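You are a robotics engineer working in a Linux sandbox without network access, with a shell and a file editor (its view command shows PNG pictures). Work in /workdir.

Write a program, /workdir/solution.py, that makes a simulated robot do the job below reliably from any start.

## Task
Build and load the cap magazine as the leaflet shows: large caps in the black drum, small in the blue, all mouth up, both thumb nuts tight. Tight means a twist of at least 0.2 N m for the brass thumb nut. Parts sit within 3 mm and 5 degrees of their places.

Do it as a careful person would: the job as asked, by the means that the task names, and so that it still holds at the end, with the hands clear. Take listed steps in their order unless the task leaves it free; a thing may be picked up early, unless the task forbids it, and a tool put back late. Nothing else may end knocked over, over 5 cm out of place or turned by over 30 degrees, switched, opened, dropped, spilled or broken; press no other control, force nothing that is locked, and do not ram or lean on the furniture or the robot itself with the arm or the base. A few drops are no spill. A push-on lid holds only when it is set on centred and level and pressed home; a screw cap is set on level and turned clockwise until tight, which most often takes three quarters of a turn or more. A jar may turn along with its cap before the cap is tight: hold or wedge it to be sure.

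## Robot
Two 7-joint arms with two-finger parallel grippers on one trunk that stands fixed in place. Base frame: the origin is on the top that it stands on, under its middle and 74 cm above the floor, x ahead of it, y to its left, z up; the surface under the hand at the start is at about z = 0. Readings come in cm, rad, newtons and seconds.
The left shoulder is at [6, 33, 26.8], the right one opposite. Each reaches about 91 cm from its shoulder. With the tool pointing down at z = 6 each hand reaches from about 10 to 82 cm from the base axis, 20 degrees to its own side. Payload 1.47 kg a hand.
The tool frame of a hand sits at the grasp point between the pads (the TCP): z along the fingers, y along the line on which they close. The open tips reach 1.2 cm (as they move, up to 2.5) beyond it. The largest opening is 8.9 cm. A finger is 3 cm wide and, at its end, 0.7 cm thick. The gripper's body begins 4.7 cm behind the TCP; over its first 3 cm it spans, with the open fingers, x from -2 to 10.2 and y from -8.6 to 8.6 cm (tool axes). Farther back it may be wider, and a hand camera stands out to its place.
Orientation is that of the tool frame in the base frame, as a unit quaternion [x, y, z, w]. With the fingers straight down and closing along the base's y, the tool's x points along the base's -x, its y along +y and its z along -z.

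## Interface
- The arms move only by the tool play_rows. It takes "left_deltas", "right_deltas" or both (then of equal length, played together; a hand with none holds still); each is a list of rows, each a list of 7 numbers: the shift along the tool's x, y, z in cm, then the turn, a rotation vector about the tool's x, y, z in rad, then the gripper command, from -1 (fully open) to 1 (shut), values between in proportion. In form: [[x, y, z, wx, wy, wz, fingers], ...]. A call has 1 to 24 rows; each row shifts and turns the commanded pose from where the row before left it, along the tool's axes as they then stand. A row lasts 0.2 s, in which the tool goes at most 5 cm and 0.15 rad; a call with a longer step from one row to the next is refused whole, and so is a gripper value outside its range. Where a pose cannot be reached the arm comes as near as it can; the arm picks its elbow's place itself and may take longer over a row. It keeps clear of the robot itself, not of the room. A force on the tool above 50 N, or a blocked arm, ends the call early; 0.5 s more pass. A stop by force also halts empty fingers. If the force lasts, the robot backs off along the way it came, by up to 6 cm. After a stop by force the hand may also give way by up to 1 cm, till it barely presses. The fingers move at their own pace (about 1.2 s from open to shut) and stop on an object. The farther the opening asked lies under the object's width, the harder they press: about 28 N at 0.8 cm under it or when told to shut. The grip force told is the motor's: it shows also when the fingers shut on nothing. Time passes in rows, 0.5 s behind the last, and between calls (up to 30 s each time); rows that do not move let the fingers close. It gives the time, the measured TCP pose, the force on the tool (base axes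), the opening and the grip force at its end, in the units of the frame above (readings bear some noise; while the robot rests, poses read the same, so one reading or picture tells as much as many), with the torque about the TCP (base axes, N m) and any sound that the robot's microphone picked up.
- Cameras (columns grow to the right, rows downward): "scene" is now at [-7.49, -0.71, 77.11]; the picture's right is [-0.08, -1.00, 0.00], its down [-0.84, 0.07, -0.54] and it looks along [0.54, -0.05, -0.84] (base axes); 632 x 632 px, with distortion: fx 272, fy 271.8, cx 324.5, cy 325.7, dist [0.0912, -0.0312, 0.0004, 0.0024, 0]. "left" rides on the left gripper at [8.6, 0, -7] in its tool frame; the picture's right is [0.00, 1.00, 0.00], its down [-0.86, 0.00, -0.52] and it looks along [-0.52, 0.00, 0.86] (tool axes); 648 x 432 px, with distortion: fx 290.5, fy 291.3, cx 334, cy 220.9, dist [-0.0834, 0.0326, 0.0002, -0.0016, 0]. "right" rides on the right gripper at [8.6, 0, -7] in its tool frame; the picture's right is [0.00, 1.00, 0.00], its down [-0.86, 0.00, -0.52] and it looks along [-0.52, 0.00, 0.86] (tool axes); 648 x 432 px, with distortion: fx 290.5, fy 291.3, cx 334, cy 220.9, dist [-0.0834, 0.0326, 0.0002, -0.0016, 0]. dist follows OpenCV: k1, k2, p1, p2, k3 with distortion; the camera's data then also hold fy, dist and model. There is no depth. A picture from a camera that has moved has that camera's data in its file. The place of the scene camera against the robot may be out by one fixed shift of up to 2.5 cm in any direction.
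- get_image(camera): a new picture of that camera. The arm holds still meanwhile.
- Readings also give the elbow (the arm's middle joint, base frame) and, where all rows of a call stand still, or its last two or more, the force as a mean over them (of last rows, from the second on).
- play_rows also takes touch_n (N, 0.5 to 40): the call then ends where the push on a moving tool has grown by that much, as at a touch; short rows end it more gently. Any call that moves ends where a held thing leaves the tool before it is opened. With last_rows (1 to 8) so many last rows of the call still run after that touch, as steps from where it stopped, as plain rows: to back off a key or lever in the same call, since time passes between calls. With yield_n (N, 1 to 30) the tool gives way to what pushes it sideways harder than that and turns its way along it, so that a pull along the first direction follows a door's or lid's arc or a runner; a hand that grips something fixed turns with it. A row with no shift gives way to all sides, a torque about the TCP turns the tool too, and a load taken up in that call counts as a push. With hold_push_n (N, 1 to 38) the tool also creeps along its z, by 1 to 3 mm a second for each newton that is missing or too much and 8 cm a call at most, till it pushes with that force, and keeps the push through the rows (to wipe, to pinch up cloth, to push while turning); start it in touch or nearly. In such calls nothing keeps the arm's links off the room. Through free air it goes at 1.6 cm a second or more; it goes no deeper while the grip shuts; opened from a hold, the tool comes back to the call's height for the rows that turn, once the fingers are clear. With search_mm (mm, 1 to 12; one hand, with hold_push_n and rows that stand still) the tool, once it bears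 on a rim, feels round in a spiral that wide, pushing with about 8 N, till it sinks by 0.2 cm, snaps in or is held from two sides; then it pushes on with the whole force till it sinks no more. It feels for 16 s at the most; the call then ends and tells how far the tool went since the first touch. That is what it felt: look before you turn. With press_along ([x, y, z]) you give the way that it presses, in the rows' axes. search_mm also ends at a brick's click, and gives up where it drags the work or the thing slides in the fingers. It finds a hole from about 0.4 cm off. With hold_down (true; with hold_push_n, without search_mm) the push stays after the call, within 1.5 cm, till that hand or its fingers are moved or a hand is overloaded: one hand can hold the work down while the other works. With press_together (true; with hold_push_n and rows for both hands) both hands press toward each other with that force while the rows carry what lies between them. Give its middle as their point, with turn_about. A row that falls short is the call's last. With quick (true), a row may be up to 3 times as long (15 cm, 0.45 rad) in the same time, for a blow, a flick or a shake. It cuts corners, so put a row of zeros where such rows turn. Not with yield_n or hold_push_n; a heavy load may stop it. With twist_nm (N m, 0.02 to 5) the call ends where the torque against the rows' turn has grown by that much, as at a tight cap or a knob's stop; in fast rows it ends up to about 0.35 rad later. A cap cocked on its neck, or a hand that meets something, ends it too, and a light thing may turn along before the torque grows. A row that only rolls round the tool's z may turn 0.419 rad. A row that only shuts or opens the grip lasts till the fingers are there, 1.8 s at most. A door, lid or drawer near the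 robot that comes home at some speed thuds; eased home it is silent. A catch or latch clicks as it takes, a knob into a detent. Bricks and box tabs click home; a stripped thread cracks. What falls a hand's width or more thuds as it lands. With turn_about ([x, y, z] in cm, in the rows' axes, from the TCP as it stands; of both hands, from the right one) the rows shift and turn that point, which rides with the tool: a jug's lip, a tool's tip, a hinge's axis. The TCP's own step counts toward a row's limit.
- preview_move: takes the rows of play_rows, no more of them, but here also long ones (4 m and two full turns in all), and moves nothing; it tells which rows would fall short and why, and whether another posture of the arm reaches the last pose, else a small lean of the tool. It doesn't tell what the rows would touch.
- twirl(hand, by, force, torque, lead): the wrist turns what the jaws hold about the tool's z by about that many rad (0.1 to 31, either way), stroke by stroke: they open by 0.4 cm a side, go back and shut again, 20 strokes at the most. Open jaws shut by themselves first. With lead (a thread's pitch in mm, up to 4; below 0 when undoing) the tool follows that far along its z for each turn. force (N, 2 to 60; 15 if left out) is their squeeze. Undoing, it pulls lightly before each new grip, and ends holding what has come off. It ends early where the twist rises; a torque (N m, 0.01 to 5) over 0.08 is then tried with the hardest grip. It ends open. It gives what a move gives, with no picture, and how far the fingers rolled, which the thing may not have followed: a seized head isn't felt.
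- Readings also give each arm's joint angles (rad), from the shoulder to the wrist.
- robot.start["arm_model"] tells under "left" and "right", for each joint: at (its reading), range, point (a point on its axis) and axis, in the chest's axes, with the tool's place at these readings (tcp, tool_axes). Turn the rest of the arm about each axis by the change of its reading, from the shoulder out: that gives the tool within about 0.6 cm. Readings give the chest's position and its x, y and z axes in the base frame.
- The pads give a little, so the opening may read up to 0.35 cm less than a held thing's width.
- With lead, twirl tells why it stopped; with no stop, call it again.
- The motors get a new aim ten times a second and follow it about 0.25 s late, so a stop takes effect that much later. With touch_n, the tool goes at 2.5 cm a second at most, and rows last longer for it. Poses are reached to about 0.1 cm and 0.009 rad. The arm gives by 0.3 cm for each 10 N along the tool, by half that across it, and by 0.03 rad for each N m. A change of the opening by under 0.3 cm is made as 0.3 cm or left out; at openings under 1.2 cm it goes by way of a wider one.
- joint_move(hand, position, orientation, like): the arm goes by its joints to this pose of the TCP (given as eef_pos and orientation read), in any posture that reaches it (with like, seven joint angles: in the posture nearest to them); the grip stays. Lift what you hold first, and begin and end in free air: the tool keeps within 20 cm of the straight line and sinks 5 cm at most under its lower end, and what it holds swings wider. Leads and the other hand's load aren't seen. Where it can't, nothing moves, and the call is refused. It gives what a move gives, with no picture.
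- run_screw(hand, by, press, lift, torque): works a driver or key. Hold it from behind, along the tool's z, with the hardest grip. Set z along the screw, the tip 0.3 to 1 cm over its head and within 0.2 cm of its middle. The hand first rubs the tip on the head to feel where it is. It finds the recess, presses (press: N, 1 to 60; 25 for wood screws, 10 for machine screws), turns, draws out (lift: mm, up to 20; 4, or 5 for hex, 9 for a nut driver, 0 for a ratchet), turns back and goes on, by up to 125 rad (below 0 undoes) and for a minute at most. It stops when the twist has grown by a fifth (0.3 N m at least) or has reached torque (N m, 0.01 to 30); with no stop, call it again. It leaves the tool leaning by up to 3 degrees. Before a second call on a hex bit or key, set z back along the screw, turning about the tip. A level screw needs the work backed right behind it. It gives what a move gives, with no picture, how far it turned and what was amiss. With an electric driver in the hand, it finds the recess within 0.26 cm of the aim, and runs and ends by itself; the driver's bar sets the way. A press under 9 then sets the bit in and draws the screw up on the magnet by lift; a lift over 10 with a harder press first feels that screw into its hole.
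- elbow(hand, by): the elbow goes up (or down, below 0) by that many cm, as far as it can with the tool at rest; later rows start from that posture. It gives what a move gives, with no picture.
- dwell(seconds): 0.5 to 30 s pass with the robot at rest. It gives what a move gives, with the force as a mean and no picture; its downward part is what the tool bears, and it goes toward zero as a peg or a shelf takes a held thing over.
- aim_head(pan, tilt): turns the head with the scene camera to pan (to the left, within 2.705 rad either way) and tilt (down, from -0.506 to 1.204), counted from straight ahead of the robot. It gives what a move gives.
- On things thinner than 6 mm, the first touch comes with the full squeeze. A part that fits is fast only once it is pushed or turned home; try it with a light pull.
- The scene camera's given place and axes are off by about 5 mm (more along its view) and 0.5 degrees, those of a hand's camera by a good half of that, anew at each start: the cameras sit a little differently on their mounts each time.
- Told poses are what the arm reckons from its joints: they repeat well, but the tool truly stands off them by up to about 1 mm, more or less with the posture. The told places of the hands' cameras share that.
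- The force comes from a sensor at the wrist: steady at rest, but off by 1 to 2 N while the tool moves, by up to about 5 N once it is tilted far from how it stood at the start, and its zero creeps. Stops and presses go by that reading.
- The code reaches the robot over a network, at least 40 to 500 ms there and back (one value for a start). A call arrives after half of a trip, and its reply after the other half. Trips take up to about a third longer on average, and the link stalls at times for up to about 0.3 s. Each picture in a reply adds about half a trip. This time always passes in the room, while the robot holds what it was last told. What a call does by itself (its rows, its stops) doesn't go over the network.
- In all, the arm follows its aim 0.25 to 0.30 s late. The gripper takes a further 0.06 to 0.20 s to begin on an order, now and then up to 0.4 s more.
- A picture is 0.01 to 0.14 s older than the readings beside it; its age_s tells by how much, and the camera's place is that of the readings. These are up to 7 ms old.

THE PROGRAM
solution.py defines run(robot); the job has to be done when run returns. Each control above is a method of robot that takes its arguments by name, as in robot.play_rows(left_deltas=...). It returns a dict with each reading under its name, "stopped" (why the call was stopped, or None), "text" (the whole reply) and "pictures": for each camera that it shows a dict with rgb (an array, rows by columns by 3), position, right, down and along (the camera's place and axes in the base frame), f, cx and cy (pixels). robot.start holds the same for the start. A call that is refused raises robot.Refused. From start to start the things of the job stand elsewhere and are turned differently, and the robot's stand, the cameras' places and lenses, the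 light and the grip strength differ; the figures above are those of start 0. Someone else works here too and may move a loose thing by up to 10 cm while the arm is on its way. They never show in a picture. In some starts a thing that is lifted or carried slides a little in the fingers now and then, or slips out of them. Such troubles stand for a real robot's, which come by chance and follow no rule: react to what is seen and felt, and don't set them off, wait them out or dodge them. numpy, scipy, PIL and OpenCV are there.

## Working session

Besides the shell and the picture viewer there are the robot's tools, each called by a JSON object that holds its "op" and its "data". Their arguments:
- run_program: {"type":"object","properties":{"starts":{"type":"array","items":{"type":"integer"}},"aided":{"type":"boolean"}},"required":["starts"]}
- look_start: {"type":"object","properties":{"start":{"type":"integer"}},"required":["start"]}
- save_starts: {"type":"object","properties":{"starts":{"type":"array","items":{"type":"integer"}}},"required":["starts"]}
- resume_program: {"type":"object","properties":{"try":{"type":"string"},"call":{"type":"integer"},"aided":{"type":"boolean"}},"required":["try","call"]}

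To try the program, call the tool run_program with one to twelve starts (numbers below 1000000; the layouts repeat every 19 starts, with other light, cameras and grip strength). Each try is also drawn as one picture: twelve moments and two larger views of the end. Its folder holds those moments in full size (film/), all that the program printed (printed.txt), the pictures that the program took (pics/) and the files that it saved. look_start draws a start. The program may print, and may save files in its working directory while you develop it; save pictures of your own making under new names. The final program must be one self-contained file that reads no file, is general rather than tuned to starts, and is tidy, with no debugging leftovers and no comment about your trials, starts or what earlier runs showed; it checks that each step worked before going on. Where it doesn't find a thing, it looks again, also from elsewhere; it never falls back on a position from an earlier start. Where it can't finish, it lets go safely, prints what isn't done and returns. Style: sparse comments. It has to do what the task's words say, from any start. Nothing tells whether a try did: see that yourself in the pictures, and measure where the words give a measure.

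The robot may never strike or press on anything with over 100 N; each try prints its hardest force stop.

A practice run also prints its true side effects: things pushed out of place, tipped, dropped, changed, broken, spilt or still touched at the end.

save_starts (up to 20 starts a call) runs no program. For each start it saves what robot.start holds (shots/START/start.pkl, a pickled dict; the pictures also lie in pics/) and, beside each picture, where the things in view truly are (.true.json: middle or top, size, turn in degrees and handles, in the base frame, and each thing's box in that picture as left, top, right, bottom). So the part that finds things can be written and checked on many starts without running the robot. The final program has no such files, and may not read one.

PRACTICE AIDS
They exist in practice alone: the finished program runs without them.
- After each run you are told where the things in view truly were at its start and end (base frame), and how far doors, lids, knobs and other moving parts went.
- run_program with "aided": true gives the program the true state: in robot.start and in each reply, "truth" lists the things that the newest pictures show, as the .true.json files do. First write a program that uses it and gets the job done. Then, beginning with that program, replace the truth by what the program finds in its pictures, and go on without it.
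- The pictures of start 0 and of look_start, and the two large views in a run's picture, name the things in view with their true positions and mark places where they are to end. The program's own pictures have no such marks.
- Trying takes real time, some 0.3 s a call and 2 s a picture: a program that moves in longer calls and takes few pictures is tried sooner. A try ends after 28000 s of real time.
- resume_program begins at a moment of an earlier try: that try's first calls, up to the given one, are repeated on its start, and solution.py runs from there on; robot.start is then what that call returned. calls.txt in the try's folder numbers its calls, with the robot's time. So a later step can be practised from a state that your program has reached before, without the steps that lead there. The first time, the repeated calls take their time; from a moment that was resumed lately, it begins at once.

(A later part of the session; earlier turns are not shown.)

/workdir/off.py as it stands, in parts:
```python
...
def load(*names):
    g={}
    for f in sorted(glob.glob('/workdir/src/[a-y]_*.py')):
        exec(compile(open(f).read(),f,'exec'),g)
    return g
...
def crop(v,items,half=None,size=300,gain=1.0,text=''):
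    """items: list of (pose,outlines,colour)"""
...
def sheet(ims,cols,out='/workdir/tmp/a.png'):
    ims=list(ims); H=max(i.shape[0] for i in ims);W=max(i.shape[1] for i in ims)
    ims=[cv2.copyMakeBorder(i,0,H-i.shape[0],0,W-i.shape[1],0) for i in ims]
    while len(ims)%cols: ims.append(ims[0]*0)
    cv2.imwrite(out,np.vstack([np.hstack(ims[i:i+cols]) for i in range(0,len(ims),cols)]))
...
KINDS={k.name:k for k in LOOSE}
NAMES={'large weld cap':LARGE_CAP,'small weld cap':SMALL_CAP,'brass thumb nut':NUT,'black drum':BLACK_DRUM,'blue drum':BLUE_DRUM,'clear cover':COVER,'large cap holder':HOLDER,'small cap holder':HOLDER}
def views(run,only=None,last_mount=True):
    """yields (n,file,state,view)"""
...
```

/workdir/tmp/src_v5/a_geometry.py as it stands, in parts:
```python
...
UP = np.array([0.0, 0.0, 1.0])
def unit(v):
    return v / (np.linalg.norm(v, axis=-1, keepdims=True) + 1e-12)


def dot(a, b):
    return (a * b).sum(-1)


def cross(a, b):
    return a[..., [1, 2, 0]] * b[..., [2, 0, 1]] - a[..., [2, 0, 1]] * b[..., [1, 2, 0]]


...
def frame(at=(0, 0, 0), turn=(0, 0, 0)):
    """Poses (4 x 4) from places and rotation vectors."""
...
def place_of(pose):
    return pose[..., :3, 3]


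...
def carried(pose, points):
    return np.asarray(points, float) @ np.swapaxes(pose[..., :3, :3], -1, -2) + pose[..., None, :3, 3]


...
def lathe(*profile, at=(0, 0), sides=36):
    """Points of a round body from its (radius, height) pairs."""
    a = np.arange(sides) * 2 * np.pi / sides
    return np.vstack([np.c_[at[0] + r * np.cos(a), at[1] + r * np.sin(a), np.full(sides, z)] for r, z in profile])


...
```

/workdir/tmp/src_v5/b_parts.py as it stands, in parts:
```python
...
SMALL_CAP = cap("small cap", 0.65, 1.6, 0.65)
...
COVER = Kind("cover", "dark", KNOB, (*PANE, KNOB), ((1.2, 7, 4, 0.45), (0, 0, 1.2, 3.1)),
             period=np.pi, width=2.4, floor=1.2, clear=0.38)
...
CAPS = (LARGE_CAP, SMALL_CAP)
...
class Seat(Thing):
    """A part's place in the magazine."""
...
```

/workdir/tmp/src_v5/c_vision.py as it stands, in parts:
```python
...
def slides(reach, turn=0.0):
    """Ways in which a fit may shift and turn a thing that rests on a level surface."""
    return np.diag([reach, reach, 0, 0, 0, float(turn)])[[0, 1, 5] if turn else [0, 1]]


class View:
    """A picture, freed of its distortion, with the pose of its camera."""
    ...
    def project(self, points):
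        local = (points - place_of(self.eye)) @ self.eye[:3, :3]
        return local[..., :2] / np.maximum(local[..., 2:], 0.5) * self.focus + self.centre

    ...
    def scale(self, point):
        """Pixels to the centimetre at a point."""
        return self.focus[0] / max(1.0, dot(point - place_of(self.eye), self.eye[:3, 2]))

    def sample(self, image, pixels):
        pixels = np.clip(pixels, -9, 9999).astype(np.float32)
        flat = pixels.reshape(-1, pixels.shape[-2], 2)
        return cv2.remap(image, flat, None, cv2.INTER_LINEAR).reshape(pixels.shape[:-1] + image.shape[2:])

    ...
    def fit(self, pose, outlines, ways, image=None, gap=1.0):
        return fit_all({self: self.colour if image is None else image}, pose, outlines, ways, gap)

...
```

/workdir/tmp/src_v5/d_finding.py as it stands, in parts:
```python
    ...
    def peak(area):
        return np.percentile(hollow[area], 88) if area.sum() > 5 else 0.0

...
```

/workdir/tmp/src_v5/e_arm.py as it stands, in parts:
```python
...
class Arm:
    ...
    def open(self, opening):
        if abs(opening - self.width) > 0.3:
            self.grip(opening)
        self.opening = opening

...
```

```bash
cd /workdir; awk '/=== fill cover/,0' runs/024_start80/log.txt | cut -c1-250 | head -90; python - <<'E'
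import pickle
S=pickle.load(open('runs/024_start80/states.pkl','rb'))
ks=sorted(S)
for k in ks[-12:]:
    print(k,[(t['name'][:5],t['centre'],t['tilt']) for t in S[k]['truth'] if t['tilt']])
E
```

```text
=== fill cover [34.97 -3.12  4.1 ] yaw 0.4 tilt 0.0
  plan cover [49.75 -4.1   1.55] ('right', np.float64(0.34), '[49.75 -4.1   3.7 ] yaw 169.1 tilt 0.0', '')
[231] t=308.0 play_rows r n=1  [31.74 -2.26 12.08] yaw 165.1 tilt 20.0 w=3.4 gf=0.0 F=[-0.1, 0.2, 0.2] q=[0.9, -0.1, 0.1, 2.5, -0.5, 0.7, 1.7]  
[232] t=309.9 joint_move r n=0  [49.73 -4.03  7.91] yaw 169.2 tilt 0.3 w=3.4 gf=0.1 F=[-0.4, 0.5, -0.4] q=[0.6, 0.4, 0.0, 2.0, -0.0, 0.8, 0.8]  
[233] picture right
  absorb: [0, 0, 1, 2, 2, 0, 0] odd [] unseen 420
  examine cover [49.89 -4.17  0.  ] yaw 168.7 tilt 0.0 0.58 moved 0.15 TRUE clear cover d=[0.01 0.17 0.05] dyaw -0.7 tilt 0
  plan cover [49.89 -4.17  1.55] ('right', np.float64(0.01), '[49.89 -4.17  3.7 ] yaw 168.7 tilt 0.0', '')
[234] t=311.6 play_rows r n=2  [49.81 -4.15  6.19] yaw 168.7 tilt 0.3 w=3.37 gf=0.1 F=[0.0, -0.3, -0.2] q=[0.6, 0.4, 0.0, 2.0, -0.0, 0.7, 0.8]  
[235] preview every row is in reach
[236] t=313.3 play_rows r n=5 {'touch_n': 5} [49.87 -4.15  3.69] yaw 168.7 tilt 0.3 w=3.37 gf=0.1 F=[-0.1, -0.2, 0.2] q=[0.6, 0.5, 0.0, 2.0, -0.0, 0.7, 0.8]  
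[237] t=315.3 play_rows r n=1  [49.85 -4.1   3.8 ] yaw 168.6 tilt 0.2 w=2.41 gf=27.1 F=[0.2, 0.1, -0.1] q=[0.6, 0.5, 0.0, 2.0, -0.0, 0.7, 0.8]  
[238] t=316.6 play_rows r n=3  [49.86 -4.18  7.85] yaw 168.7 tilt 0.2 w=2.41 gf=27.3 F=[0.2, -0.1, -1.4] q=[0.6, 0.4, 0.0, 2.0, -0.0, 0.8, 0.8]  
[239] t=318.7 play_rows r n=7  [34.89 -3.07 10.17] yaw -179.7 tilt 0.4 w=1.55 gf=0.8 F=[-0.1, 0.0, 0.0] q=[0.7, 0.0, 0.1, 2.4, -0.0, 0.7, 0.8] STOP stopped in row 7 (right hand): the held thing left the tool; the commanded pose is now the measured on
  TROUBLE in go: stopped in row 7 (right hand): the held thing left the tool; the commanded pose is now the measured one
[240] t=320.6 play_rows r n=1  [34.9  -3.06 10.18] yaw -179.7 tilt 0.4 w=8.81 gf=0.0 F=[0.1, -0.1, -0.1] q=[0.7, 0.0, 0.1, 2.4, -0.0, 0.7, 0.8]  
[241] t=324.4 joint_move r n=0  [36.35 -5.49 15.22] yaw -59.9 tilt 20.1 w=8.81 gf=0.0 F=[-0.3, 0.0, 0.3] q=[0.6, -0.1, -0.0, 2.4, 0.5, 0.9, -1.8]  
[242] picture right
[243] t=327.5 joint_move r n=0  [32.95 -5.   15.27] yaw -135.1 tilt 20.1 w=8.81 gf=0.1 F=[0.1, 0.1, -0.4] q=[0.8, -0.4, 0.0, 2.8, -0.0, 0.4, 0.0]  
[244] picture right
[245] t=330.6 joint_move r n=0  [32.52 -1.69 15.24] yaw 149.9 tilt 19.9 w=8.81 gf=0.1 F=[-0.1, 0.1, 0.1] q=[1.0, -0.1, 0.1, 2.4, -0.5, 0.9, 1.8]  
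[246] picture right
  absorb: [0, 0, 0, 2, 2, 0, 0] odd [] unseen 472
  absorb: [0, 0, 0, 2, 2, 0, 0] odd [] unseen 465
  absorb: [0, 0, 0, 2, 2, 0, 0] odd [] unseen 463
  leaning cover [44.27 -3.55  1.59] yaw 0.2 tilt 16.3 0.6 TRUE clear cover d=[ 0.1   0.03 -0.07] dyaw -0.2 tilt 17
[247] t=343.0 joint_move r n=0  [45.64 -5.9  15.24] yaw -60.2 tilt 20.0 w=8.81 gf=0.0 F=[-0.6, 0.2, 0.0] q=[0.4, 0.1, 0.0, 2.1, 0.4, 0.9, -1.9]  
[248] picture right
[249] t=346.0 joint_move r n=0  [46.14 -1.69 15.24] yaw -135.0 tilt 0.2 w=8.81 gf=0.0 F=[0.1, 0.0, -0.1] q=[0.7, 0.2, -0.0, 2.0, 0.0, 0.9, -0.1]  
[250] picture right
[251] t=349.4 joint_move r n=0  [42.28 -1.56 15.27] yaw 135.0 tilt 20.0 w=8.81 gf=0.0 F=[0.0, -0.4, -0.1] q=[0.9, 0.1, -0.0, 2.1, -0.4, 0.9, 1.9]  
[252] picture right
  absorb: [0, 0, 0, 2, 2, 0, 0] odd [] unseen 463
  absorb: [0, 0, 0, 2, 2, 0, 0] odd [] unseen 462
  absorb: [0, 0, 0, 2, 2, 0, 0] odd [] unseen 460
  leaning cover [44.32 -3.59  1.58] yaw 1.0 tilt 19.2 0.57 TRUE clear cover d=[-0.03  0.08 -0.04] dyaw -1.0 tilt 17
  plan cover [44.83 -3.58  3.04] ('right', np.float64(5.3), '[45.54 -3.58  5.07] yaw 166.8 tilt 19.2', 'RESCUE w 2.40')
[253] t=357.6 play_rows r n=1  [42.28 -1.58 15.26] yaw 135.1 tilt 20.0 w=3.37 gf=0.0 F=[0.0, -0.1, 0.2] q=[0.9, 0.1, -0.0, 2.1, -0.4, 0.9, 1.9]  
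[254] t=359.8 joint_move r n=0  [45.5  -3.49  9.3 ] yaw 166.7 tilt 19.2 w=3.37 gf=0.0 F=[0.2, -0.3, -0.2] q=[0.6, 0.5, 0.0, 1.8, 0.2, 1.2, 0.7]  
[255] picture right
  examine cover [44.27 -3.65  1.58] yaw 0.6 tilt 19.2 0.61 moved 0.0 TRUE clear cover d=[ 0.03  0.14 -0.04] dyaw -0.6 tilt 17
  plan cover [44.77 -3.64  3.04] ('right', np.float64(5.0), '[45.48 -3.64  5.07] yaw 166.5 tilt 19.2', 'RESCUE w 2.40')
[256] t=361.1 play_rows r n=2  [45.46 -3.63  8.31] yaw 166.7 tilt 19.2 w=3.37 gf=0.1 F=[-0.2, 0.2, -0.1] q=[0.6, 0.5, 0.0, 1.8, 0.2, 1.1, 0.7]  
[257] preview every row is in reach
[258] t=363.2 play_rows r n=7 {'touch_n': 5} [45.45 -3.63  5.06] yaw 166.2 tilt 19.2 w=3.37 gf=0.0 F=[-0.3, 0.2, -0.3] q=[0.6, 0.5, 0.0, 1.8, 0.2, 1.1, 0.7]  
[259] t=365.0 play_rows r n=1  [45.45 -3.63  5.05] yaw 166.2 tilt 19.2 w=2.38 gf=27.5 F=[-0.2, 0.2, -0.1] q=[0.6, 0.5, 0.0, 1.8, 0.2, 1.1, 0.7]  
[260] t=366.4 play_rows r n=4  [45.37 -3.68 10.1 ] yaw 166.2 tilt 19.2 w=2.38 gf=27.2 F=[0.0, 0.1, -1.4] q=[0.6, 0.4, 0.0, 1.8, 0.2, 1.2, 0.7]  
  free place 0.002393597886248299 [51.92 -1.31  0.  ] yaw 0.2 tilt 0.0
[261] t=368.4 play_rows r n=4  [51.94 -1.17  7.93] yaw 165.3 tilt 0.3 w=2.38 gf=27.0 F=[0.0, -0.5, -1.2] q=[0.6, 0.5, -0.0, 1.8, 0.0, 0.8, 0.8]  
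[262] t=370.1 play_rows r n=3 {'touch_n': 4} [51.9  -1.32  5.27] yaw 164.8 tilt 0.3 w=2.38 gf=26.3 F=[0.1, -0.4, -1.3] q=[0.6, 0.5, -0.0, 1.9, 0.0, 0.7, 0.8]  
[263] t=372.4 play_rows r n=8 {'touch_n': 3} [51.97 -1.21  3.74] yaw 164.8 tilt 0.4 w=2.38 gf=27.1 F=[0.2, -0.1, -1.1] q=[0.6, 0.6, -0.0, 1.9, 0.0, 0.7, 0.8] STOP stopped in row 8 (right hand): the force on the tool changed by as much as was asked; t
[264] t=373.4 play_rows r n=1  [51.98 -1.2   3.75] yaw 164.8 tilt 0.4 w=3.27 gf=0.0 F=[0.3, 0.0, 0.2] q=[0.6, 0.6, -0.0, 1.9, 0.0, 0.7, 0.8]  
[265] t=374.8 play_rows r n=4  [51.88 -1.34  8.42] yaw 164.8 tilt 0.3 w=3.27 gf=0.0 F=[0.0, 0.2, -0.2] q=[0.6, 0.5, -0.0, 1.8, 0.0, 0.8, 0.9]  
[266] picture right
  absorb: [0, 0, 1, 2, 2, 0, 0] odd [] unseen 414
  plan cover [51.95 -1.33  1.55] ('right', np.float64(0.12), '[51.95 -1.33  3.7 ] yaw 179.6 tilt 0.0', '')
[267] t=376.7 play_rows r n=3  [51.92 -1.21  7.9 ] yaw 179.9 tilt 0.2 w=3.27 gf=0.0 F=[0.1, -0.2, -0.3] q=[0.6, 0.5, 0.0, 1.9, -0.0, 0.8, 0.6]  
[268] picture right
  absorb: [0, 0, 1, 2, 2, 0, 0] odd [] unseen 413
  examine cover [51.97 -1.35  0.  ] yaw -0.4 tilt 0.0 0.58 moved 0.03 TRUE clear cover d=[0.03 0.15 0.05] dyaw -0.6 tilt 0
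  plan cover [51.97 -1.35  1.55] ('right', np.float64(0.07), '[51.97 -1.35  3.7 ] yaw 179.6 tilt 0.0', '')
[269] t=378.5 play_rows r n=2  [51.94 -1.42  6.28] yaw 179.8 tilt 0.1 w=3.27 gf=0.1 F=[-0.2, -0.3, 0.5] q=[0.6, 0.5, 0.0, 1.9, -0.0, 0.8, 0.6]  
[270] preview every row is in reach
[271] t=380.4 play_rows r n=6 {'touch_n': 5} [51.92 -1.27  3.72] yaw 179.4 tilt 0.2 w=3.27 gf=0.0 F=[0.0, -0.6, 0.0] q=[0.6, 0.6, 0.0, 1.9, -0.0, 0.7, 0.6]  
[272] t=381.9 play_rows r n=1  [51.92 -1.26  3.72] yaw 179.4 tilt 0.3 w=2.41 gf=22.6 F=[-0.4, -0.5, 1.5] q=[0.6, 0.6, 0.0, 1.9, -0.0, 0.7, 0.6]  
[273] t=383.1 play_rows r n=3  [51.85 -1.3   7.83] yaw 179.4 tilt 0.5 w=2.41 gf=23.4 F=[0.4, 0.0, -1.8] q=[0.6, 0.5, 0.0, 1.9, -0.0, 0.8, 0.6]  
[274] t=385.3 play_rows r n=7  [35.   -3.15 10.11] yaw -179.8 tilt 0.2 w=2.41 gf=23.5 F=[0.0, -0.3, -1.7] q=[0.7, 0.0, 0.1, 2.4, 0.0, 0.7, 0.8]  
[275] picture right
  held cover fit shift [ 0.   -0.    0.05] 0.5 TRUE clear cover d=[0.06 0.09 0.06] dyaw -0.4 tilt 0
[276] t=386.3 play_rows r n=1 {'touch_n': 5} [34.93 -3.    9.67] yaw 179.7 tilt 0.6 w=2.41 gf=23.0 F=[0.5, -0.2, -1.2] q=[0.7, 0.0, 0.1, 2.4, -0.0, 0.7, 0.8]  
[277] t=388.7 play_rows r n=9 {'touch_n': 5} [34.94 -3.06  7.81] yaw 179.7 tilt 0.2 w=2.41 gf=23.4 F=[0.0, 2.4, 1.0] q=[0.7, 0.1, 0.1, 2.4, -0.0, 0.6, 0.8]  
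[278] t=389.7 play_rows r n=1  [34.94 -3.17  7.69] yaw 179.7 tilt 0.2 w=3.33 gf=0.1 F=[-0.4, 0.0, -0.3] q=[0.7, 0.1, 0.1, 2.4, -0.0, 0.6, 0.8]  
[279] t=391.1 play_rows r n=4  [34.89 -3.14 12.31] yaw 179.7 tilt 0.2 w=3.33 gf=0.0 F=[0.0, 0.0, -0.4] q=[0.7, -0.0, 0.1, 2.4, 0.0, 0.8, 0.8]  
[280] picture right
  confirm True ['TRUE clear cover d=[ 0.03  0.02 -0.05] dyaw -0.4 tilt 0'] []
=== fill thumb nut [34.94  2.48  4.6 ] yaw 0.4 tilt 0.0
  plan thumb nut [25.49 -1.65  0.9 ] ('right', np.float64(0.32), '[25.49 -1.65  3.09] yaw -165.0 tilt 0.0', '')
[281] t=392.9 play_rows r n=4  [25.44 -1.6   7.3 ] yaw -165.1 tilt 0.4 w=3.6 gf=0.0 F=[0.1, -0.2, 0.0] q=[0.8, -0.0, 0.2, 2.6, 0.0, 0.6, 0.7]  
[282] picture right
  absorb: [0, 0, 0, 2, 2, 0, 0] odd [] unseen 413
  examine thumb nut [25.52 -1.55 -0.  ] yaw -0.0 tilt 0.0 0.79 moved 0.11 TRUE brass thumb nut d=[-0.02  0.15  0.  ] dyaw 0.0 tilt 0
  plan thumb nut [25.52 -1.55  0.9 ] ('right', np.float64(0.22), '[25.52 -1.55  3.09] yaw -165.0 tilt 0.0', '')
[283] t=394.4 play_rows r n=2  [25.52 -1.5   5.09] yaw -165.2 tilt 0.3 w=3.6 gf=0.1 F=[0.3, 0.1, -0.3] q=[0.8, 0.0, 0.2, 2.6, -0.0, 0.5, 0.8]  
[284] preview every row is in reach
[285] t=396.1 play_rows r n=5 {'touch_n': 5} [25.48 -1.47  3.13] yaw -164.7 tilt 0.4 w=3.6 gf=0.0 F=[0.2, -0.1, 0.0] q=[0.8, 0.1, 0.2, 2.6, -0.1, 0.4, 0.8]  
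[286] t=397.5 play_rows r n=1  [25.48 -1.47  3.12] yaw -164.7 tilt 0.4 w=2.77 gf=24.3 F=[0.3, -0.1, 0.2] q=[0.8, 0.1, 0.2, 2.6, -0.1, 0.4, 0.8]  
[287] t=398.7 play_rows r n=3  [25.49 -1.54  7.28] yaw -164.7 tilt 0.4 w=2.77 gf=24.2 F=[-0.6, -0.8, -1.1] q=[0.8, -0.0, 0.2, 2.6, 0.0, 0.6, 0.8]  
[288] t=400.6 play_rows r n=5  [35.01  2.49  9.43] yaw -179.4 tilt 0.2 w=2.71 gf=23.9 F=[0.1, -0.1, -1.1] q=[0.7, 0.2, 0.2, 2.3, -0.0, 0.7, 0.9]  
[289] picture right
  held thumb nut fit shift [0.   0.   0.01] 0.0 TRUE brass thumb nut d=[-0.03  0.04 -0.01] dyaw 0.0 tilt 0
255 [('large', [38.1, 0.8, 2.7], 15), ('small', [38.2, -10.4, 2.8], 16), ('clear', [44.8, -3.5, 3.0], 17)]
266 [('large', [38.1, 0.8, 2.7], 14), ('small', [38.2, -10.4, 2.8], 16)]
268 [('large', [38.1, 0.8, 2.7], 14), ('small', [38.2, -10.4, 2.8], 16)]
275 [('large', [38.1, 0.8, 2.7], 14), ('small', [38.2, -10.4, 2.8], 16)]
280 [('large', [38.1, 0.8, 2.7], 14), ('small', [38.2, -10.4, 2.8], 16)]
282 [('large', [38.1, 0.8, 2.7], 14), ('small', [38.2, -10.4, 2.8], 16)]
289 [('large', [38.1, 0.8, 2.7], 14), ('small', [38.2, -10.4, 2.8], 16)]
298 [('large', [38.1, 0.8, 2.7], 14), ('small', [38.2, -10.4, 2.8], 16)]
302 [('large', [38.1, 0.8, 2.7], 14), ('small', [38.2, -10.4, 2.8], 16)]
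309 [('large', [38.1, 0.8, 2.7], 14), ('small', [38.2, -10.4, 2.8], 16)]
318 [('large', [38.1, 0.8, 2.7], 14), ('small', [38.2, -10.4, 2.8], 16)]
320 [('large', [38.1, 0.8, 2.7], 14), ('small', [38.2, -10.4, 2.8], 16)]
```

```bash
cd /workdir; cat tmp/v2.py; cat tmp/d87.py; ls runs/026_start30/pics | head -80 | tr '\n' ' '; grep -n "picture\|confirm\|===" runs/026_start30/log.txt | sed -n 70,110p | cut -c1-100
```

```text
import sys; sys.path.insert(0,'/workdir')
from off import *
run=sys.argv[1]; ns=[int(x) for x in sys.argv[2:]]
ims=[]
for i,(n,f,s,v) in enumerate(views(run,ns or None)):
    if not ns and i>=12: break
    ims.append(cv2.resize(draw(v,[Thing(KINDS[k],p) for k,p,q in s['loose']],str(n)),None,fx=.8 if not ns else 1,fy=.8 if not ns else 1))
sheet(ims,3 if not ns else 2)
import sys; sys.path.insert(0,'/workdir')
from off import *
G=identify.__globals__
run=sys.argv[1]; P=np.array([float(sys.argv[2]),float(sys.argv[3]),0]); ns=[int(x) for x in sys.argv[4:]]
S=pickle.load(open(glob.glob(f'runs/{run}*')[0]+'/states.pkl','rb')); last=list(S.values())[8]
ims=[]
oi=G['identify']; of=G['fit_round']
def fr(view,kinds,pixel,floor):
    r=of(view,kinds,pixel,floor)
    if np.linalg.norm((view.ground(pixel,1)-P)[:2])<2: print('   fit',r[0],r[1],r[2].kind.name,r[2].middle,r[2].pose[2,2])
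    return r
def idf(view,kinds,pixel,depth,floor):
    r=oi(view,kinds,pixel,depth,floor)
    if np.linalg.norm((view.ground(pixel,1)-P)[:2])<2:
        core = pixel + depth * box((-0.6, -0.3, 0, 0.3, 0.6), (-0.6, -0.3, 0, 0.3, 0.6), (0,))[:, :2]
        print('  id',[k.name for k in kinds],depth/view.scale(P),floor,r and r.kind.name,'warm',np.median(view.sample(view.warmth, core)),[view.sample(view.tints[t], core).mean() for t in METALS])
    return r
G['identify']=idf; G['fit_round']=fr
for n,f,s,v in views(run,ns):
    t=Table(last['bench'],last['bench']@last['leaflet']); print(n); t.absorb(v)
    print('  ->',[(x.kind.name,x.middle) for x in t.loose if np.linalg.norm((x.middle-P)[:2])<2])
    ims.append(crop(v,[(frame(P),[SMALL_CAP.body],(0,255,0))],half=30,text=str(n)))
    w=v.colour.copy(); v.colour=np.log(8+255*np.dstack([v.tints['metal']*v.open,v.tints['brass'],v.tints['table']])); ims.append(crop(v,[(frame(P),[SMALL_CAP.body],(0,255,0))],half=30))
sheet(ims,6)
000_left.json 000_left.png 000_right.json 000_right.png 000_scene.json 000_scene.png 004_scene.json 004_scene.png 008_left.json 008_left.png 010_left.json 010_left.png 013_left.json 013_left.png 020_right.json 020_right.png 023_right.json 023_right.png 025_right.json 025_right.png 028_right.json 028_right.png 032_right.json 032_right.png 037_right.json 037_right.png 046_right.json 046_right.png 054_right.json 054_right.png 059_right.json 059_right.png 067_right.json 067_right.png 073_right.json 073_right.png 078_right.json 078_right.png 086_right.json 086_right.png 091_right.json 091_right.png 094_right.json 094_right.png 101_right.json 101_right.png 107_right.json 107_right.png 111_right.json 111_right.png 118_right.json 118_right.png 124_right.json 124_right.png 126_right.json 126_right.png 134_right.json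 134_right.png 140_right.json 140_right.png 142_right.json 142_right.png 150_right.json 150_right.png 155_right.json 155_right.png 164_right.json 164_right.png 166_right.json 166_right.png 174_right.json 174_right.png 179_right.json 179_right.png 188_right.json 188_right.png 191_right.json 191_right.png 199_right.json 199_right.png 332:[217] picture right
333:  confirm True ['TRUE small weld cap d=[-0.06 -0.02  0.  ] dyaw 0.0 tilt 0'] []
334:=== fill small cap [ 31.92 -10.39   1.9 ] yaw -149.9 tilt 0.0
337:[219] picture right
347:[226] picture right
353:[231] picture right
354:  confirm True ['TRUE small weld cap d=[-0.02 -0.01  0.  ] dyaw 0.0 tilt 0'] []
355:=== fill small cap [ 35.04 -12.18   1.9 ] yaw -89.9 tilt 0.0
358:[233] picture right
368:[240] picture right
374:[245] picture right
375:  confirm True ['TRUE small weld cap d=[-0.04 -0.02  0.  ] dyaw 0.0 tilt 0'] []
378:[248] picture right
379:  confirm True ['TRUE large weld cap d=[-0.03  0.08  0.  ] dyaw 0.0 tilt 0'] [0, 0, 0, 6, 0, 0, 
380:=== fill cover [35.03 -2.98  4.1 ] yaw 0.1 tilt 0.0
384:[251] picture right
394:[258] picture right
400:[263] picture right
401:  confirm True ['TRUE clear cover d=[ 0.07 -0.02 -0.05] dyaw -0.1 tilt 0'] []
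402:=== fill thumb nut [35.03  2.62  4.6 ] yaw 0.1 tilt 0.0
406:[266] picture right
416:[273] picture right
426:[282] picture right
427:  confirm True ['TRUE brass thumb nut d=[-20.63 -22.52  -4.6 ] dyaw 0.0 tilt 0'] []
428:=== fill thumb nut [35.04 -8.58  4.6 ] yaw 0.1 tilt 0.0
432:[285] picture right
447:[296] picture right
451:[298] picture right
461:[305] picture right
471:[314] picture right
472:  confirm True ['TRUE brass thumb nut d=[-0.04 -0.02  0.  ] dyaw 0.0 tilt 0'] []
475:[317] picture right
476:  confirm True ['TRUE brass thumb nut d=[ -0.03 -11.22   0.  ] dyaw 0.0 tilt 0'] [0, 0, 0, 6, 0,
```

```bash
cd /workdir; cat off.py; cat > tmp/c1.py <<'E'
import sys; sys.path.insert(0,'/workdir')
from off import *
run=sys.argv[1]; ns=[int(x) for x in sys.argv[2:]]
ims=[]
for n,f,s,v in views(run,ns):
    rgb=np.clip(np.exp(v.colour)-8,0,255).astype(np.uint8)
    c=v.project(place_of(s['bench'])+2*UP).round().astype(int)
    im=cv2.getRectSubPix(rgb,(330,330),tuple(map(float,c)))
    ims.append(cv2.resize(im,None,fx=2.4,fy=2.4,interpolation=cv2.INTER_CUBIC)[...,::-1])
cv2.imwrite('tmp/a.png',np.hstack(ims))
E
python tmp/c1.py 026_start30 175 248
```

```text
# offline helpers
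import sys, glob, json, pickle, numpy as np, cv2, time
def load(*names):
    g={}
    for f in sorted(glob.glob('/workdir/src/[a-y]_*.py')):
        exec(compile(open(f).read(),f,'exec'),g)
    return g
globals().update({k:v for k,v in load().items() if not k.startswith('__')})
def pic(f):
    d=json.load(open(f[:-4]+'.json')); d['rgb']=cv2.imread(f)[:,:,::-1].copy(); return d
def truth(f): return json.load(open(f[:-4]+'.true.json'))['things']
def image(v): return np.clip(np.exp(v.colour)-8,0,255).astype(np.uint8)[:,:,::-1].copy()
def crop(v,items,half=None,size=300,gain=1.0,text=''):
    """items: list of (pose,outlines,colour)"""
    uv=v.project(np.vstack([carried(items[0][0],o) for o in items[0][1]])); c=(uv.min(0)+uv.max(0))/2
    half=half or np.ptp(uv,axis=0).max()*.65+4; s=size/2/half
    M=np.array([[s,0,size/2-s*c[0]],[0,s,size/2-s*c[1]]])
    im=image(v).astype(np.float32); im*=(.7+.3*v.open)[...,None]
    im=cv2.warpAffine(np.clip(255*(im/255)**(1/gain),0,255).astype(np.uint8),M,(size,size),flags=cv2.INTER_CUBIC)
    for T,outs,col in items:
        p,n=v.contour(T,outs)
        for q in (v.project(carried(T,p))-c)*s+size/2:
            if abs(q).max()<5000: cv2.circle(im,tuple(int(x) for x in (q*8).round()),8,col,-1,cv2.LINE_AA,3)
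    for i,t in enumerate(text.split('\n')): cv2.putText(im,t,(3,13+14*i),0,.42,(255,255,255),3); cv2.putText(im,t,(3,13+14*i),0,.42,(0,0,0),1)
    return im
def sheet(ims,cols,out='/workdir/tmp/a.png'):
    ims=list(ims); H=max(i.shape[0] for i in ims);W=max(i.shape[1] for i in ims)
    ims=[cv2.copyMakeBorder(i,0,H-i.shape[0],0,W-i.shape[1],0) for i in ims]
    while len(ims)%cols: ims.append(ims[0]*0)
    cv2.imwrite(out,np.vstack([np.hstack(ims[i:i+cols]) for i in range(0,len(ims),cols)]))
np.set_printoptions(precision=2,suppress=True,linewidth=170)
KINDS={k.name:k for k in LOOSE}
NAMES={'large weld cap':LARGE_CAP,'small weld cap':SMALL_CAP,'brass thumb nut':NUT,'black drum':BLACK_DRUM,'blue drum':BLUE_DRUM,'clear cover':COVER,'large cap holder':HOLDER,'small cap holder':HOLDER}
def views(run,only=None,last_mount=True):
    """yields (n,file,state,view)"""
    d=glob.glob(f'/workdir/runs/{run}*')[0]; S=pickle.load(open(d+'/states.pkl','rb'))
    fs=[f for f in sorted(glob.glob(d+'/pics/*.png'),key=lambda f:int(f.split('/')[-1].split('_')[0])) if 'scene' not in f and '/000_' not in f]
    fs=fs[-len(S):]
    mounts={s['side']:(s.get('offset',np.eye(4)),s['mount']) for s in S.values()}
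    for (n,s),f in zip(S.items(),fs):
        if only is not None and n not in only: continue
        v=View(pic(f)); v.correct(*(mounts[s['side']] if last_mount else (s.get('offset',np.eye(4)),s['mount']))); v.hide([carried(s['pose'],c) for c in finger_clouds(s['width'])])
        yield n,f,s,v
def table_of(s,blue=None):
    t=Table(s['bench'],s['bench']@s['leaflet']); t.loose=[Thing(KINDS[k],p,q) for k,p,q in s['loose']]
    for b in (1,-1):
        t.lay_out(b)
        for x in t.seats: x.filled=any(k==x.kind.name and apart(p,x.pose)<1 for k,p in s['mounted'])
        if len(t.mounted)==len(s['mounted']): break
    return t
def draw(v,things,text=''):
    im=image(v); im=(im*(.7+.3*v.open)[...,None]).astype(np.uint8)
    for t in things:
        p,_=v.contour(t.pose,[t.kind.body,*t.kind.edges[1:2]] if t.kind is not COVER else t.kind.edges)
        for q in v.project(carried(t.pose,p)):
            if abs(q).max()<5000: cv2.circle(im,tuple(int(x) for x in (q*8).round()),6,(0,255,0) if t.upright else (255,0,255),-1,cv2.LINE_AA,3)
    cv2.putText(im,text,(5,20),0,.6,(0,0,255),2); return im
```

View /workdir/tmp/a.png

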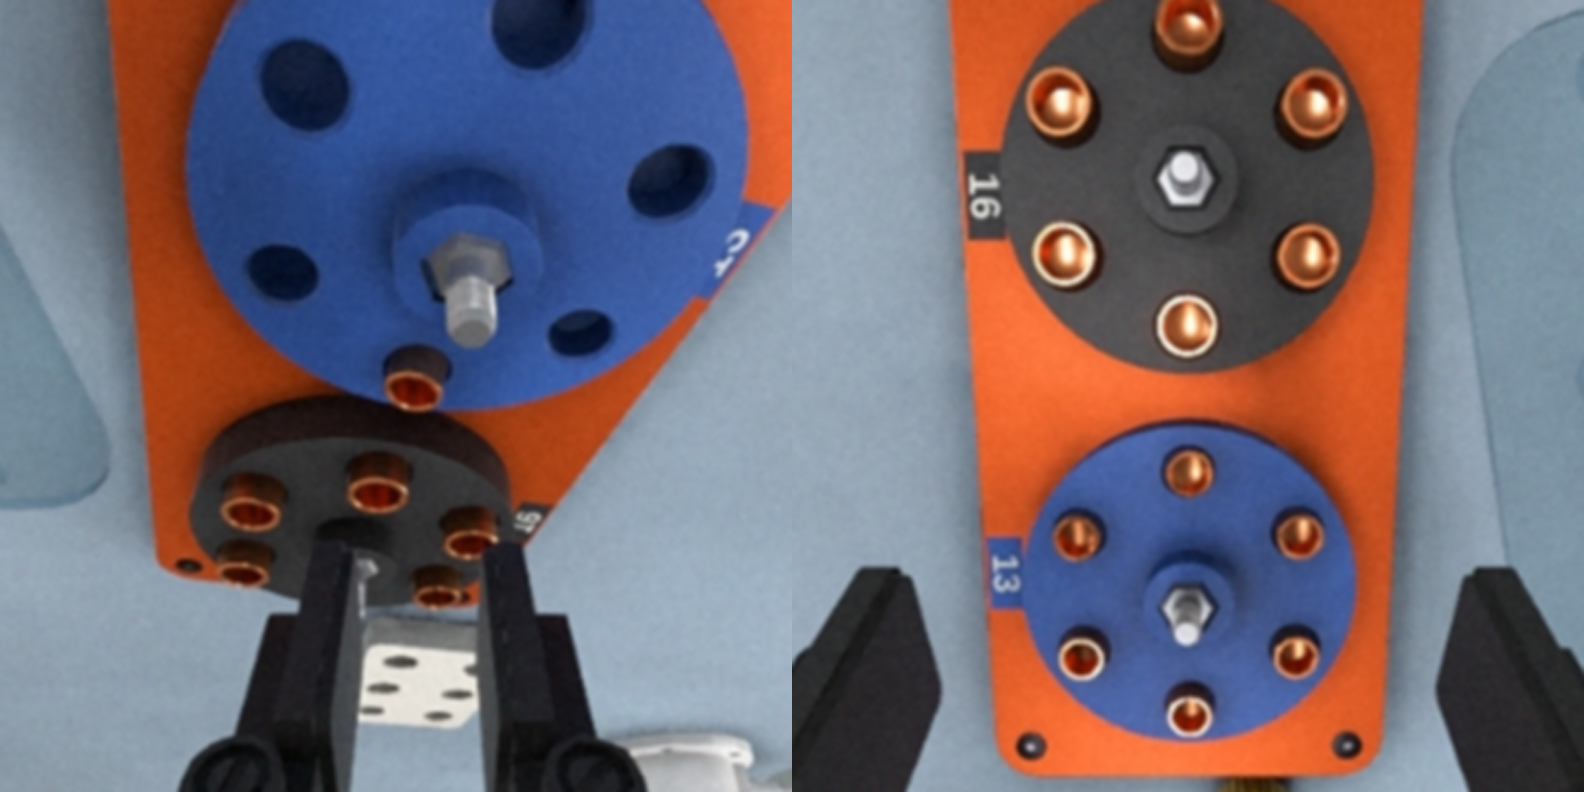

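```bash
cd /workdir; cat > tmp/lean1.py <<'E'
import sys; sys.path.insert(0,'/workdir')
from off import *
import os
# cache crops of seated caps
out=[]
for run in sys.argv[1:]:
    for n,f,s,v in views(run):
        seats=[Seat(KINDS[k],p,mouth=m,filled=fl) for k,p,m,fl in s.get('seats',[])]
        if not seats or s['load'] : continue
        cov=any(x.kind is COVER and x.filled for x in seats)
        for i,x in enumerate(seats):
            if x.kind not in CAPS or not x.filled: continue
            T=[t for t in s['truth'] if NAMES.get(t['name']) is x.kind and np.linalg.norm(np.array(t['centre'])-x.middle)<0.6]
            if not T: continue
            top=carried(x.pose,[(0,0,x.kind.height)])[0]
            c=v.project(top); d=place_of(v.eye)-top
            if v.scale(top)<10 or not (45<c[0]<603 and 45<c[1]<387) or d@v.eye[:3,2]>0: continue
            c0=c.round().astype(int)-44
            sl=(slice(c0[1],c0[1]+88),slice(c0[0],c0[0]+88))
            if v.open[sl][24:64,24:64].min()<1: continue
            out.append(dict(run=run,n=n,i=i,kind=x.kind.name,pose=x.pose,tilt=T[0]['tilt'],cov=cov,eye=v.eye,focus=v.focus,centre=v.centre-c0,colour=v.colour[sl].astype(np.float16),open=v.open[sl].astype(np.uint8)))
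pickle.dump(out,open('tmp/leans.pkl','wb')); print(len(out), np.bincount([o['tilt'] for o in out]))
E
python tmp/lean1.py 026_start30 026_start43 026_start20 026_start21 026_start25 026_start29 026_start33 024_start80 024_start94 024_start87
```

```text
1225 [1153   10    8   13    1    1    7    1    8    3    0    0    0    0    3    6   11]
```

```bash
cd /workdir; cat > tmp/lean2.py <<'E'
import sys; sys.path.insert(0,'/workdir')
from off import *
D=pickle.load(open('tmp/leans.pkl','rb'))
def mk(o):
    v=View.__new__(View); v.eye=o['eye']; v.focus=o['focus']; v.centre=o['centre']; v.colour=o['colour'].astype(np.float32); v.open=o['open'].astype(np.float32); v.size=v.open.shape
    return v
def rim_fit(v,kind,pose,chan=1,logi=True,R=0.89):
    ring=lathe((R*kind.radius,kind.height))
    img=v.colour[...,chan].copy() if logi else np.exp(v.colour[...,chan])
    pose=v.fit(pose,[lathe((kind.radius,kind.height)),kind.edges[1]],slides(0.25))[0]
    pivot=carried(pose,[(0,0,kind.height)])[0]
    def pix(x):
        p=v.project(carried(frame(pivot,(x[0],x[1],0))@frame(-pivot)@pose,ring*(1+x[4],1+x[4],1)))
        return p+x[2:4]
    x=np.zeros(5); off=np.arange(-10,11)*0.15
    w=max(1.3,0.16*kind.radius*v.scale(pivot))
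    for it in range(3):
        p=pix(x); nrm=unit(np.roll(p,-1,0)-np.roll(p,1,0))[:,::-1]*(1,-1)
        at=p[:,None]+off[:,None]*nrm[:,None]
        s=lambda d: v.sample(img,at+d*nrm[:,None])
        ridge=s(0)-(s(w)+s(-w))/2
        ridge=np.maximum(ridge-0.5*ridge.max(1,keepdims=True),0)
        wt=ridge.max(1); peak=(ridge*off).sum(1)/(ridge.sum(1)+1e-9)
        wt=np.clip(wt/np.median(wt),0,1)
        tgt=p+peak[:,None]*nrm
        r=least_squares(lambda x:np.r_[wt*dot(pix(x)-tgt,nrm),x[:2]*0.5],x,loss='soft_l1',f_scale=0.2); x=r.x
    return x,np.sqrt(np.mean(r.fun**2))
if __name__=='__main__':
  rng=np.random.default_rng(0)
  sel=[o for o in D if not o['cov'] and (o['tilt']>2 or rng.random()<0.5)]
  for opts in (dict(chan=1,logi=True),dict(chan=1,logi=False),dict(chan=0,logi=True),dict(chan=0,logi=False)):
    R=[]
    for o in sel:
        v=mk(o); k=KINDS[o['kind']]; x,e=rim_fit(v,k,o['pose'],**opts)
        top=carried(o['pose'],[(0,0,k.height)])[0]; d=unit(place_of(v.eye)-top); h=unit(d*(1,1,0))
        lean=np.cross((x[0],x[1],0),UP)
        R.append((o['tilt'],np.degrees(np.arccos(d[2])),v.scale(top),np.degrees(lean@h),np.degrees(lean@np.cross(UP,h)),x[4],e,k is SMALL_CAP))
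    R=np.array(R); print(opts)
    for a,b in ((0,25),(25,35),(35,45),(45,55),(55,70)):
      for sm in (0,1):
        m=(R[:,0]==0)&(R[:,1]>=a)&(R[:,1]<b)&(R[:,7]==sm)
        if m.sum()>3: print(a,b,'small' if sm else 'large',m.sum(),'scale',R[m,2].mean().round(1),'med',np.median(R[m,3:7],0),'mad',1.48*np.median(abs(R[m,3:5]-np.median(R[m,3:5],0)),0),'sd',R[m,3:5].std(0))
E
time python tmp/lean2.py
```

```text
/workdir/tmp/lean2.py:24: RuntimeWarning: divide by zero encountered in divide
  wt=np.clip(wt/np.median(wt),0,1)
/workdir/tmp/lean2.py:24: RuntimeWarning: invalid value encountered in divide
  wt=np.clip(wt/np.median(wt),0,1)
Traceback (most recent call last):
  File "/workdir/tmp/lean2.py", line 34, in <module>
    v=mk(o); k=KINDS[o['kind']]; x,e=rim_fit(v,k,o['pose'],**opts)
                                     ~~~~~~~^^^^^^^^^^^^^^^^^^^^^^
  File "/workdir/tmp/lean2.py", line 26, in rim_fit
    r=least_squares(lambda x:np.r_[wt*dot(pix(x)-tgt,nrm),x[:2]*0.5],x,loss='soft_l1',f_scale=0.2); x=r.x
ValueError: Residuals are not finite in the initial point.

real	0m2.396s
user	0m2.373s
sys	0m0.180s
```

```bash
cd /workdir; sed -i 's|wt/np.median(wt)|wt/(np.median(wt)+1e-6)|' tmp/lean2.py; time python tmp/lean2.py
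```

```text
{'chan': 1, 'logi': True}
0 25 large 78 scale 18.1 med [ 0.06  1.14 -0.01  0.13] mad [3.57 4.91] sd [ 9.62 12.22]
0 25 small 51 scale 18.9 med [ 1.76  0.46 -0.02  0.17] mad [5.31 6.4 ] sd [11.6  12.74]
25 35 large 40 scale 21.4 med [ 2.78  0.91 -0.02  0.14] mad [1.99 2.2 ] sd [1.79 2.64]
25 35 small 38 scale 18.9 med [ 2.78 -0.47 -0.04  0.11] mad [1.49 2.97] sd [11.06  2.76]
35 45 large 47 scale 22.8 med [ 2.51  0.58 -0.04  0.19] mad [1.65 0.62] sd [1.89 1.09]
35 45 small 19 scale 21.5 med [ 2.   -0.11 -0.05  0.11] mad [2.26 1.35] sd [1.55 1.54]
45 55 large 50 scale 20.1 med [ 1.09  0.8  -0.05  0.17] mad [1.23 0.62] sd [1.3  0.89]
45 55 small 13 scale 19.8 med [ 1.26 -0.24 -0.06  0.12] mad [1.75 0.76] sd [1.49 0.57]
55 70 large 34 scale 17.4 med [ 0.71  0.55 -0.07  0.16] mad [1.26 0.74] sd [3.6  1.67]
55 70 small 6 scale 16.5 med [ 1.24  0.78 -0.06  0.14] mad [1.07 0.96] sd [2.92 1.88]
{'chan': 1, 'logi': False}
0 25 large 78 scale 18.1 med [-0.16 -0.18 -0.01  0.13] mad [3.6 3.1] sd [9.02 8.17]
0 25 small 51 scale 18.9 med [ 1.8   0.91 -0.02  0.19] mad [5.77 6.17] sd [12.75 12.51]
25 35 large 40 scale 21.4 med [ 1.13  0.16 -0.02  0.1 ] mad [1.1  1.35] sd [9.55 1.94]
25 35 small 38 scale 18.9 med [ 1.36  0.11 -0.02  0.11] mad [1.3  1.18] sd [21.18  2.19]
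35 45 large 47 scale 22.8 med [ 0.81  0.07 -0.02  0.19] mad [0.93 0.57] sd [10.58  0.92]
35 45 small 19 scale 21.5 med [ 0.61 -0.14 -0.02  0.09] mad [0.72 0.4 ] sd [1.05 0.98]
45 55 large 50 scale 20.1 med [ 0.34  0.5  -0.03  0.19] mad [0.79 0.89] sd [0.88 1.04]
45 55 small 13 scale 19.8 med [ 0.13 -0.32 -0.02  0.15] mad [1.73 0.28] sd [1.79 0.57]
55 70 large 34 scale 17.4 med [ 0.58  0.74 -0.03  0.15] mad [1.08 0.9 ] sd [2.37 2.45]
55 70 small 6 scale 16.5 med [ 1.69  0.64 -0.03  0.13] mad [0.86 1.25] sd [2.29 1.87]
{'chan': 0, 'logi': True}
0 25 large 78 scale 18.1 med [-0.22  1.27  0.    0.11] mad [3.07 3.5 ] sd [9.56 6.7 ]
0 25 small 51 scale 18.9 med [ 1.3  -0.96 -0.    0.15] mad [3.19 4.7 ] sd [8.91 6.41]
25 35 large 40 scale 21.4 med [ 0.73  0.14 -0.    0.14] mad [1.55 2.01] sd [1.33 1.9 ]
25 35 small 38 scale 18.9 med [ 1.37 -0.17 -0.01  0.11] mad [1.58 1.88] sd [1.62 1.8 ]
35 45 large 47 scale 22.8 med [ 1.01  0.21 -0.01  0.16] mad [1.26 0.48] sd [1.55 0.78]
35 45 small 19 scale 21.5 med [ 0.18 -0.28 -0.01  0.11] mad [1.4  0.66] sd [1.26 1.02]
45 55 large 50 scale 20.1 med [ 0.32  0.56 -0.02  0.15] mad [1.47 0.63] sd [1.35 1.  ]
45 55 small 13 scale 19.8 med [ 0.67 -0.71 -0.02  0.11] mad [1.56 0.84] sd [1.6  0.79]
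55 70 large 34 scale 17.4 med [ 0.68  0.53 -0.04  0.15] mad [0.72 0.8 ] sd [4.29 1.51]
55 70 small 6 scale 16.5 med [ 1.59  0.51 -0.05  0.12] mad [0.73 1.28] sd [3.83 1.9 ]
{'chan': 0, 'logi': False}
0 25 large 78 scale 18.1 med [-0.18  0.05 -0.02  0.11] mad [3.16 2.23] sd [9.71 3.68]
0 25 small 51 scale 18.9 med [ 1.29 -0.6  -0.03  0.15] mad [4.17 4.22] sd [12.72  8.73]
25 35 large 40 scale 21.4 med [ 0.71  0.14 -0.02  0.11] mad [1.01 1.25] sd [1.01 1.69]
25 35 small 38 scale 18.9 med [ 0.97  0.22 -0.02  0.11] mad [1.23 1.08] sd [21.04  1.59]
35 45 large 47 scale 22.8 med [ 0.38 -0.01 -0.02  0.17] mad [0.66 0.58] sd [10.71  0.82]
35 45 small 19 scale 21.5 med [ 0.17 -0.17 -0.02  0.1 ] mad [0.93 0.37] sd [0.94 0.99]
45 55 large 50 scale 20.1 med [-0.24  0.68 -0.02  0.17] mad [0.88 0.39] sd [0.95 0.95]
45 55 small 13 scale 19.8 med [ 0.32 -0.4  -0.02  0.13] mad [2.29 0.98] sd [1.58 0.82]
55 70 large 34 scale 17.4 med [ 0.43  0.61 -0.03  0.14] mad [0.72 0.67] sd [3.71 0.96]
55 70 small 6 scale 16.5 med [ 1.66  0.38 -0.04  0.12] mad [1.07 1.03] sd [3.52 1.87]
real	1m32.422s
user	1m31.505s
sys	0m0.189s
```

```bash
cd /workdir; cat > tmp/lean3.py <<'E'
import sys; sys.path.insert(0,'/workdir/tmp')
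from lean2 import *
ims=[]
for o in D:
    v=mk(o); k=KINDS[o['kind']]
    top=carried(o['pose'],[(0,0,k.height)])[0]; d=unit(place_of(v.eye)-top); ang=np.degrees(np.arccos(d[2]))
    if ang<27: continue
    x,e=rim_fit(v,k,o['pose'],chan=0,logi=False); lean=np.degrees(np.cross((x[0],x[1],0),UP))[:2]
    if o['tilt']>2: print(o['run'],o['n'],o['i'],'cov' if o['cov'] else '','true',o['tilt'],'view',round(ang),'scale',round(v.scale(top)),'est',lean.round(1),np.linalg.norm(lean).round(1),'e',e.round(2),x[4].round(2))
    elif np.linalg.norm(lean)>3.5+o['tilt'] and not o['cov']:
        ims.append(crop(v,[(o['pose'],[lathe((k.radius,k.height))],(0,255,0))],half=30,size=190,text=f"{o['run'][-2:]} {o['n']} v{ang:.0f} e{e:.2f}\n{lean.round(0)} {x[4]:.2f}"))
print(len(ims)); sheet(ims[:40],8)
E
time python tmp/lean3.py
```

```text
026_start30 116 5  true 3 view 32 scale 18 est [-2.5  0.3] 2.5 e 0.16 -0.01
026_start30 160 7  true 6 view 33 scale 18 est [4.4 7.4] 8.6 e 0.2 -0.03
026_start30 175 8  true 9 view 47 scale 19 est [8.3 6.4] 10.5 e 0.13 0.01
026_start30 189 7  true 6 view 45 scale 20 est [4.  5.6] 6.9 e 0.25 -0.03
026_start30 203 7  true 6 view 53 scale 16 est [3.5 6.3] 7.2 e 0.19 -0.01
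026_start30 203 8  true 9 view 29 scale 19 est [9.6 2.5] 9.9 e 0.15 -0.04
026_start30 217 7  true 6 view 64 scale 12 est [3.6 5. ] 6.2 e 0.11 -0.04
026_start30 263 7 cov true 6 view 33 scale 17 est [4.9 7.6] 9.0 e 0.13 -0.01
026_start30 263 8 cov true 8 view 31 scale 15 est [8.3 5. ] 9.7 e 0.12 -0.01
026_start30 282 8 cov true 8 view 27 scale 17 est [ -1.5 -13.3] 13.4 e 0.38 -0.03
026_start43 155 7  true 3 view 40 scale 18 est [ 2.7 -4.6] 5.3 e 0.21 -0.06
026_start43 157 7  true 3 view 45 scale 27 est [-2.1 -2.5] 3.3 e 0.2 -0.01
026_start43 169 7  true 3 view 56 scale 13 est [ 1.5 -1.8] 2.3 e 0.14 -0.01
026_start43 183 7  true 3 view 45 scale 20 est [ 1.6 -1.4] 2.2 e 0.24 -0.03
026_start43 212 7  true 3 view 64 scale 12 est [ 0.7 -2.4] 2.5 e 0.09 -0.04
026_start43 258 7 cov true 3 view 34 scale 17 est [-3.1 -1.4] 3.4 e 0.19 -0.02
026_start43 261 7 cov true 3 view 39 scale 27 est [1.2 0.7] 1.3 e 0.29 -0.04
026_start43 297 7 cov true 3 view 45 scale 17 est [-3.3 -2.7] 4.3 e 0.2 -0.03
026_start20 159 8  true 3 view 47 scale 20 est [-3.7 -1.2] 3.9 e 0.17 -0.02
026_start20 163 8  true 3 view 65 scale 16 est [-1.6 -0.4] 1.7 e 0.13 -0.06
026_start25 188 10  true 5 view 41 scale 19 est [-2.6 -3.1] 4.0 e 0.07 -0.02
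026_start25 202 10  true 4 view 56 scale 14 est [ 0.2 -1.7] 1.7 e 0.27 -0.02
026_start25 216 10  true 3 view 44 scale 23 est [-1.7 -1.6] 2.3 e 0.08 -0.02
024_start80 242 11  true 16 view 27 scale 13 est [17.1 -1.4] 17.1 e 0.09 -0.03
024_start80 250 3  true 15 view 38 scale 13 est [16.   0.3] 16.0 e 0.08 -0.02
024_start80 250 11  true 16 view 47 scale 11 est [15.8  1.8] 15.9 e 0.06 -0.04
024_start80 255 11  true 16 view 62 scale 15 est [17.4 -0.5] 17.4 e 0.08 -0.02
024_start80 280 11 cov true 16 view 30 scale 18 est [ 5.3 -0.4] 5.3 e 0.43 -0.04
024_start80 298 3 cov true 14 view 28 scale 17 est [6.8 1.6] 6.9 e 0.32 -0.05
024_start80 298 11 cov true 16 view 51 scale 14 est [16.4 -0.6] 16.4 e 0.11 -0.02
024_start80 302 11 cov true 16 view 45 scale 26 est [1.9 0.1] 1.9 e 0.34 -0.05
024_start80 318 11 cov true 16 view 31 scale 16 est [16.3 -2.7] 16.5 e 0.13 -0.0
024_start87 121 3  true 8 view 33 scale 18 est [ 8.1 -5. ] 9.5 e 0.12 -0.01
024_start87 150 3  true 7 view 32 scale 19 est [ 7.  -3.7] 7.9 e 0.11 -0.02
024_start87 178 3  true 6 view 34 scale 16 est [ 6.1 -2.8] 6.7 e 0.15 -0.02
44
real	0m38.450s
user	0m38.242s
sys	0m0.249s
```

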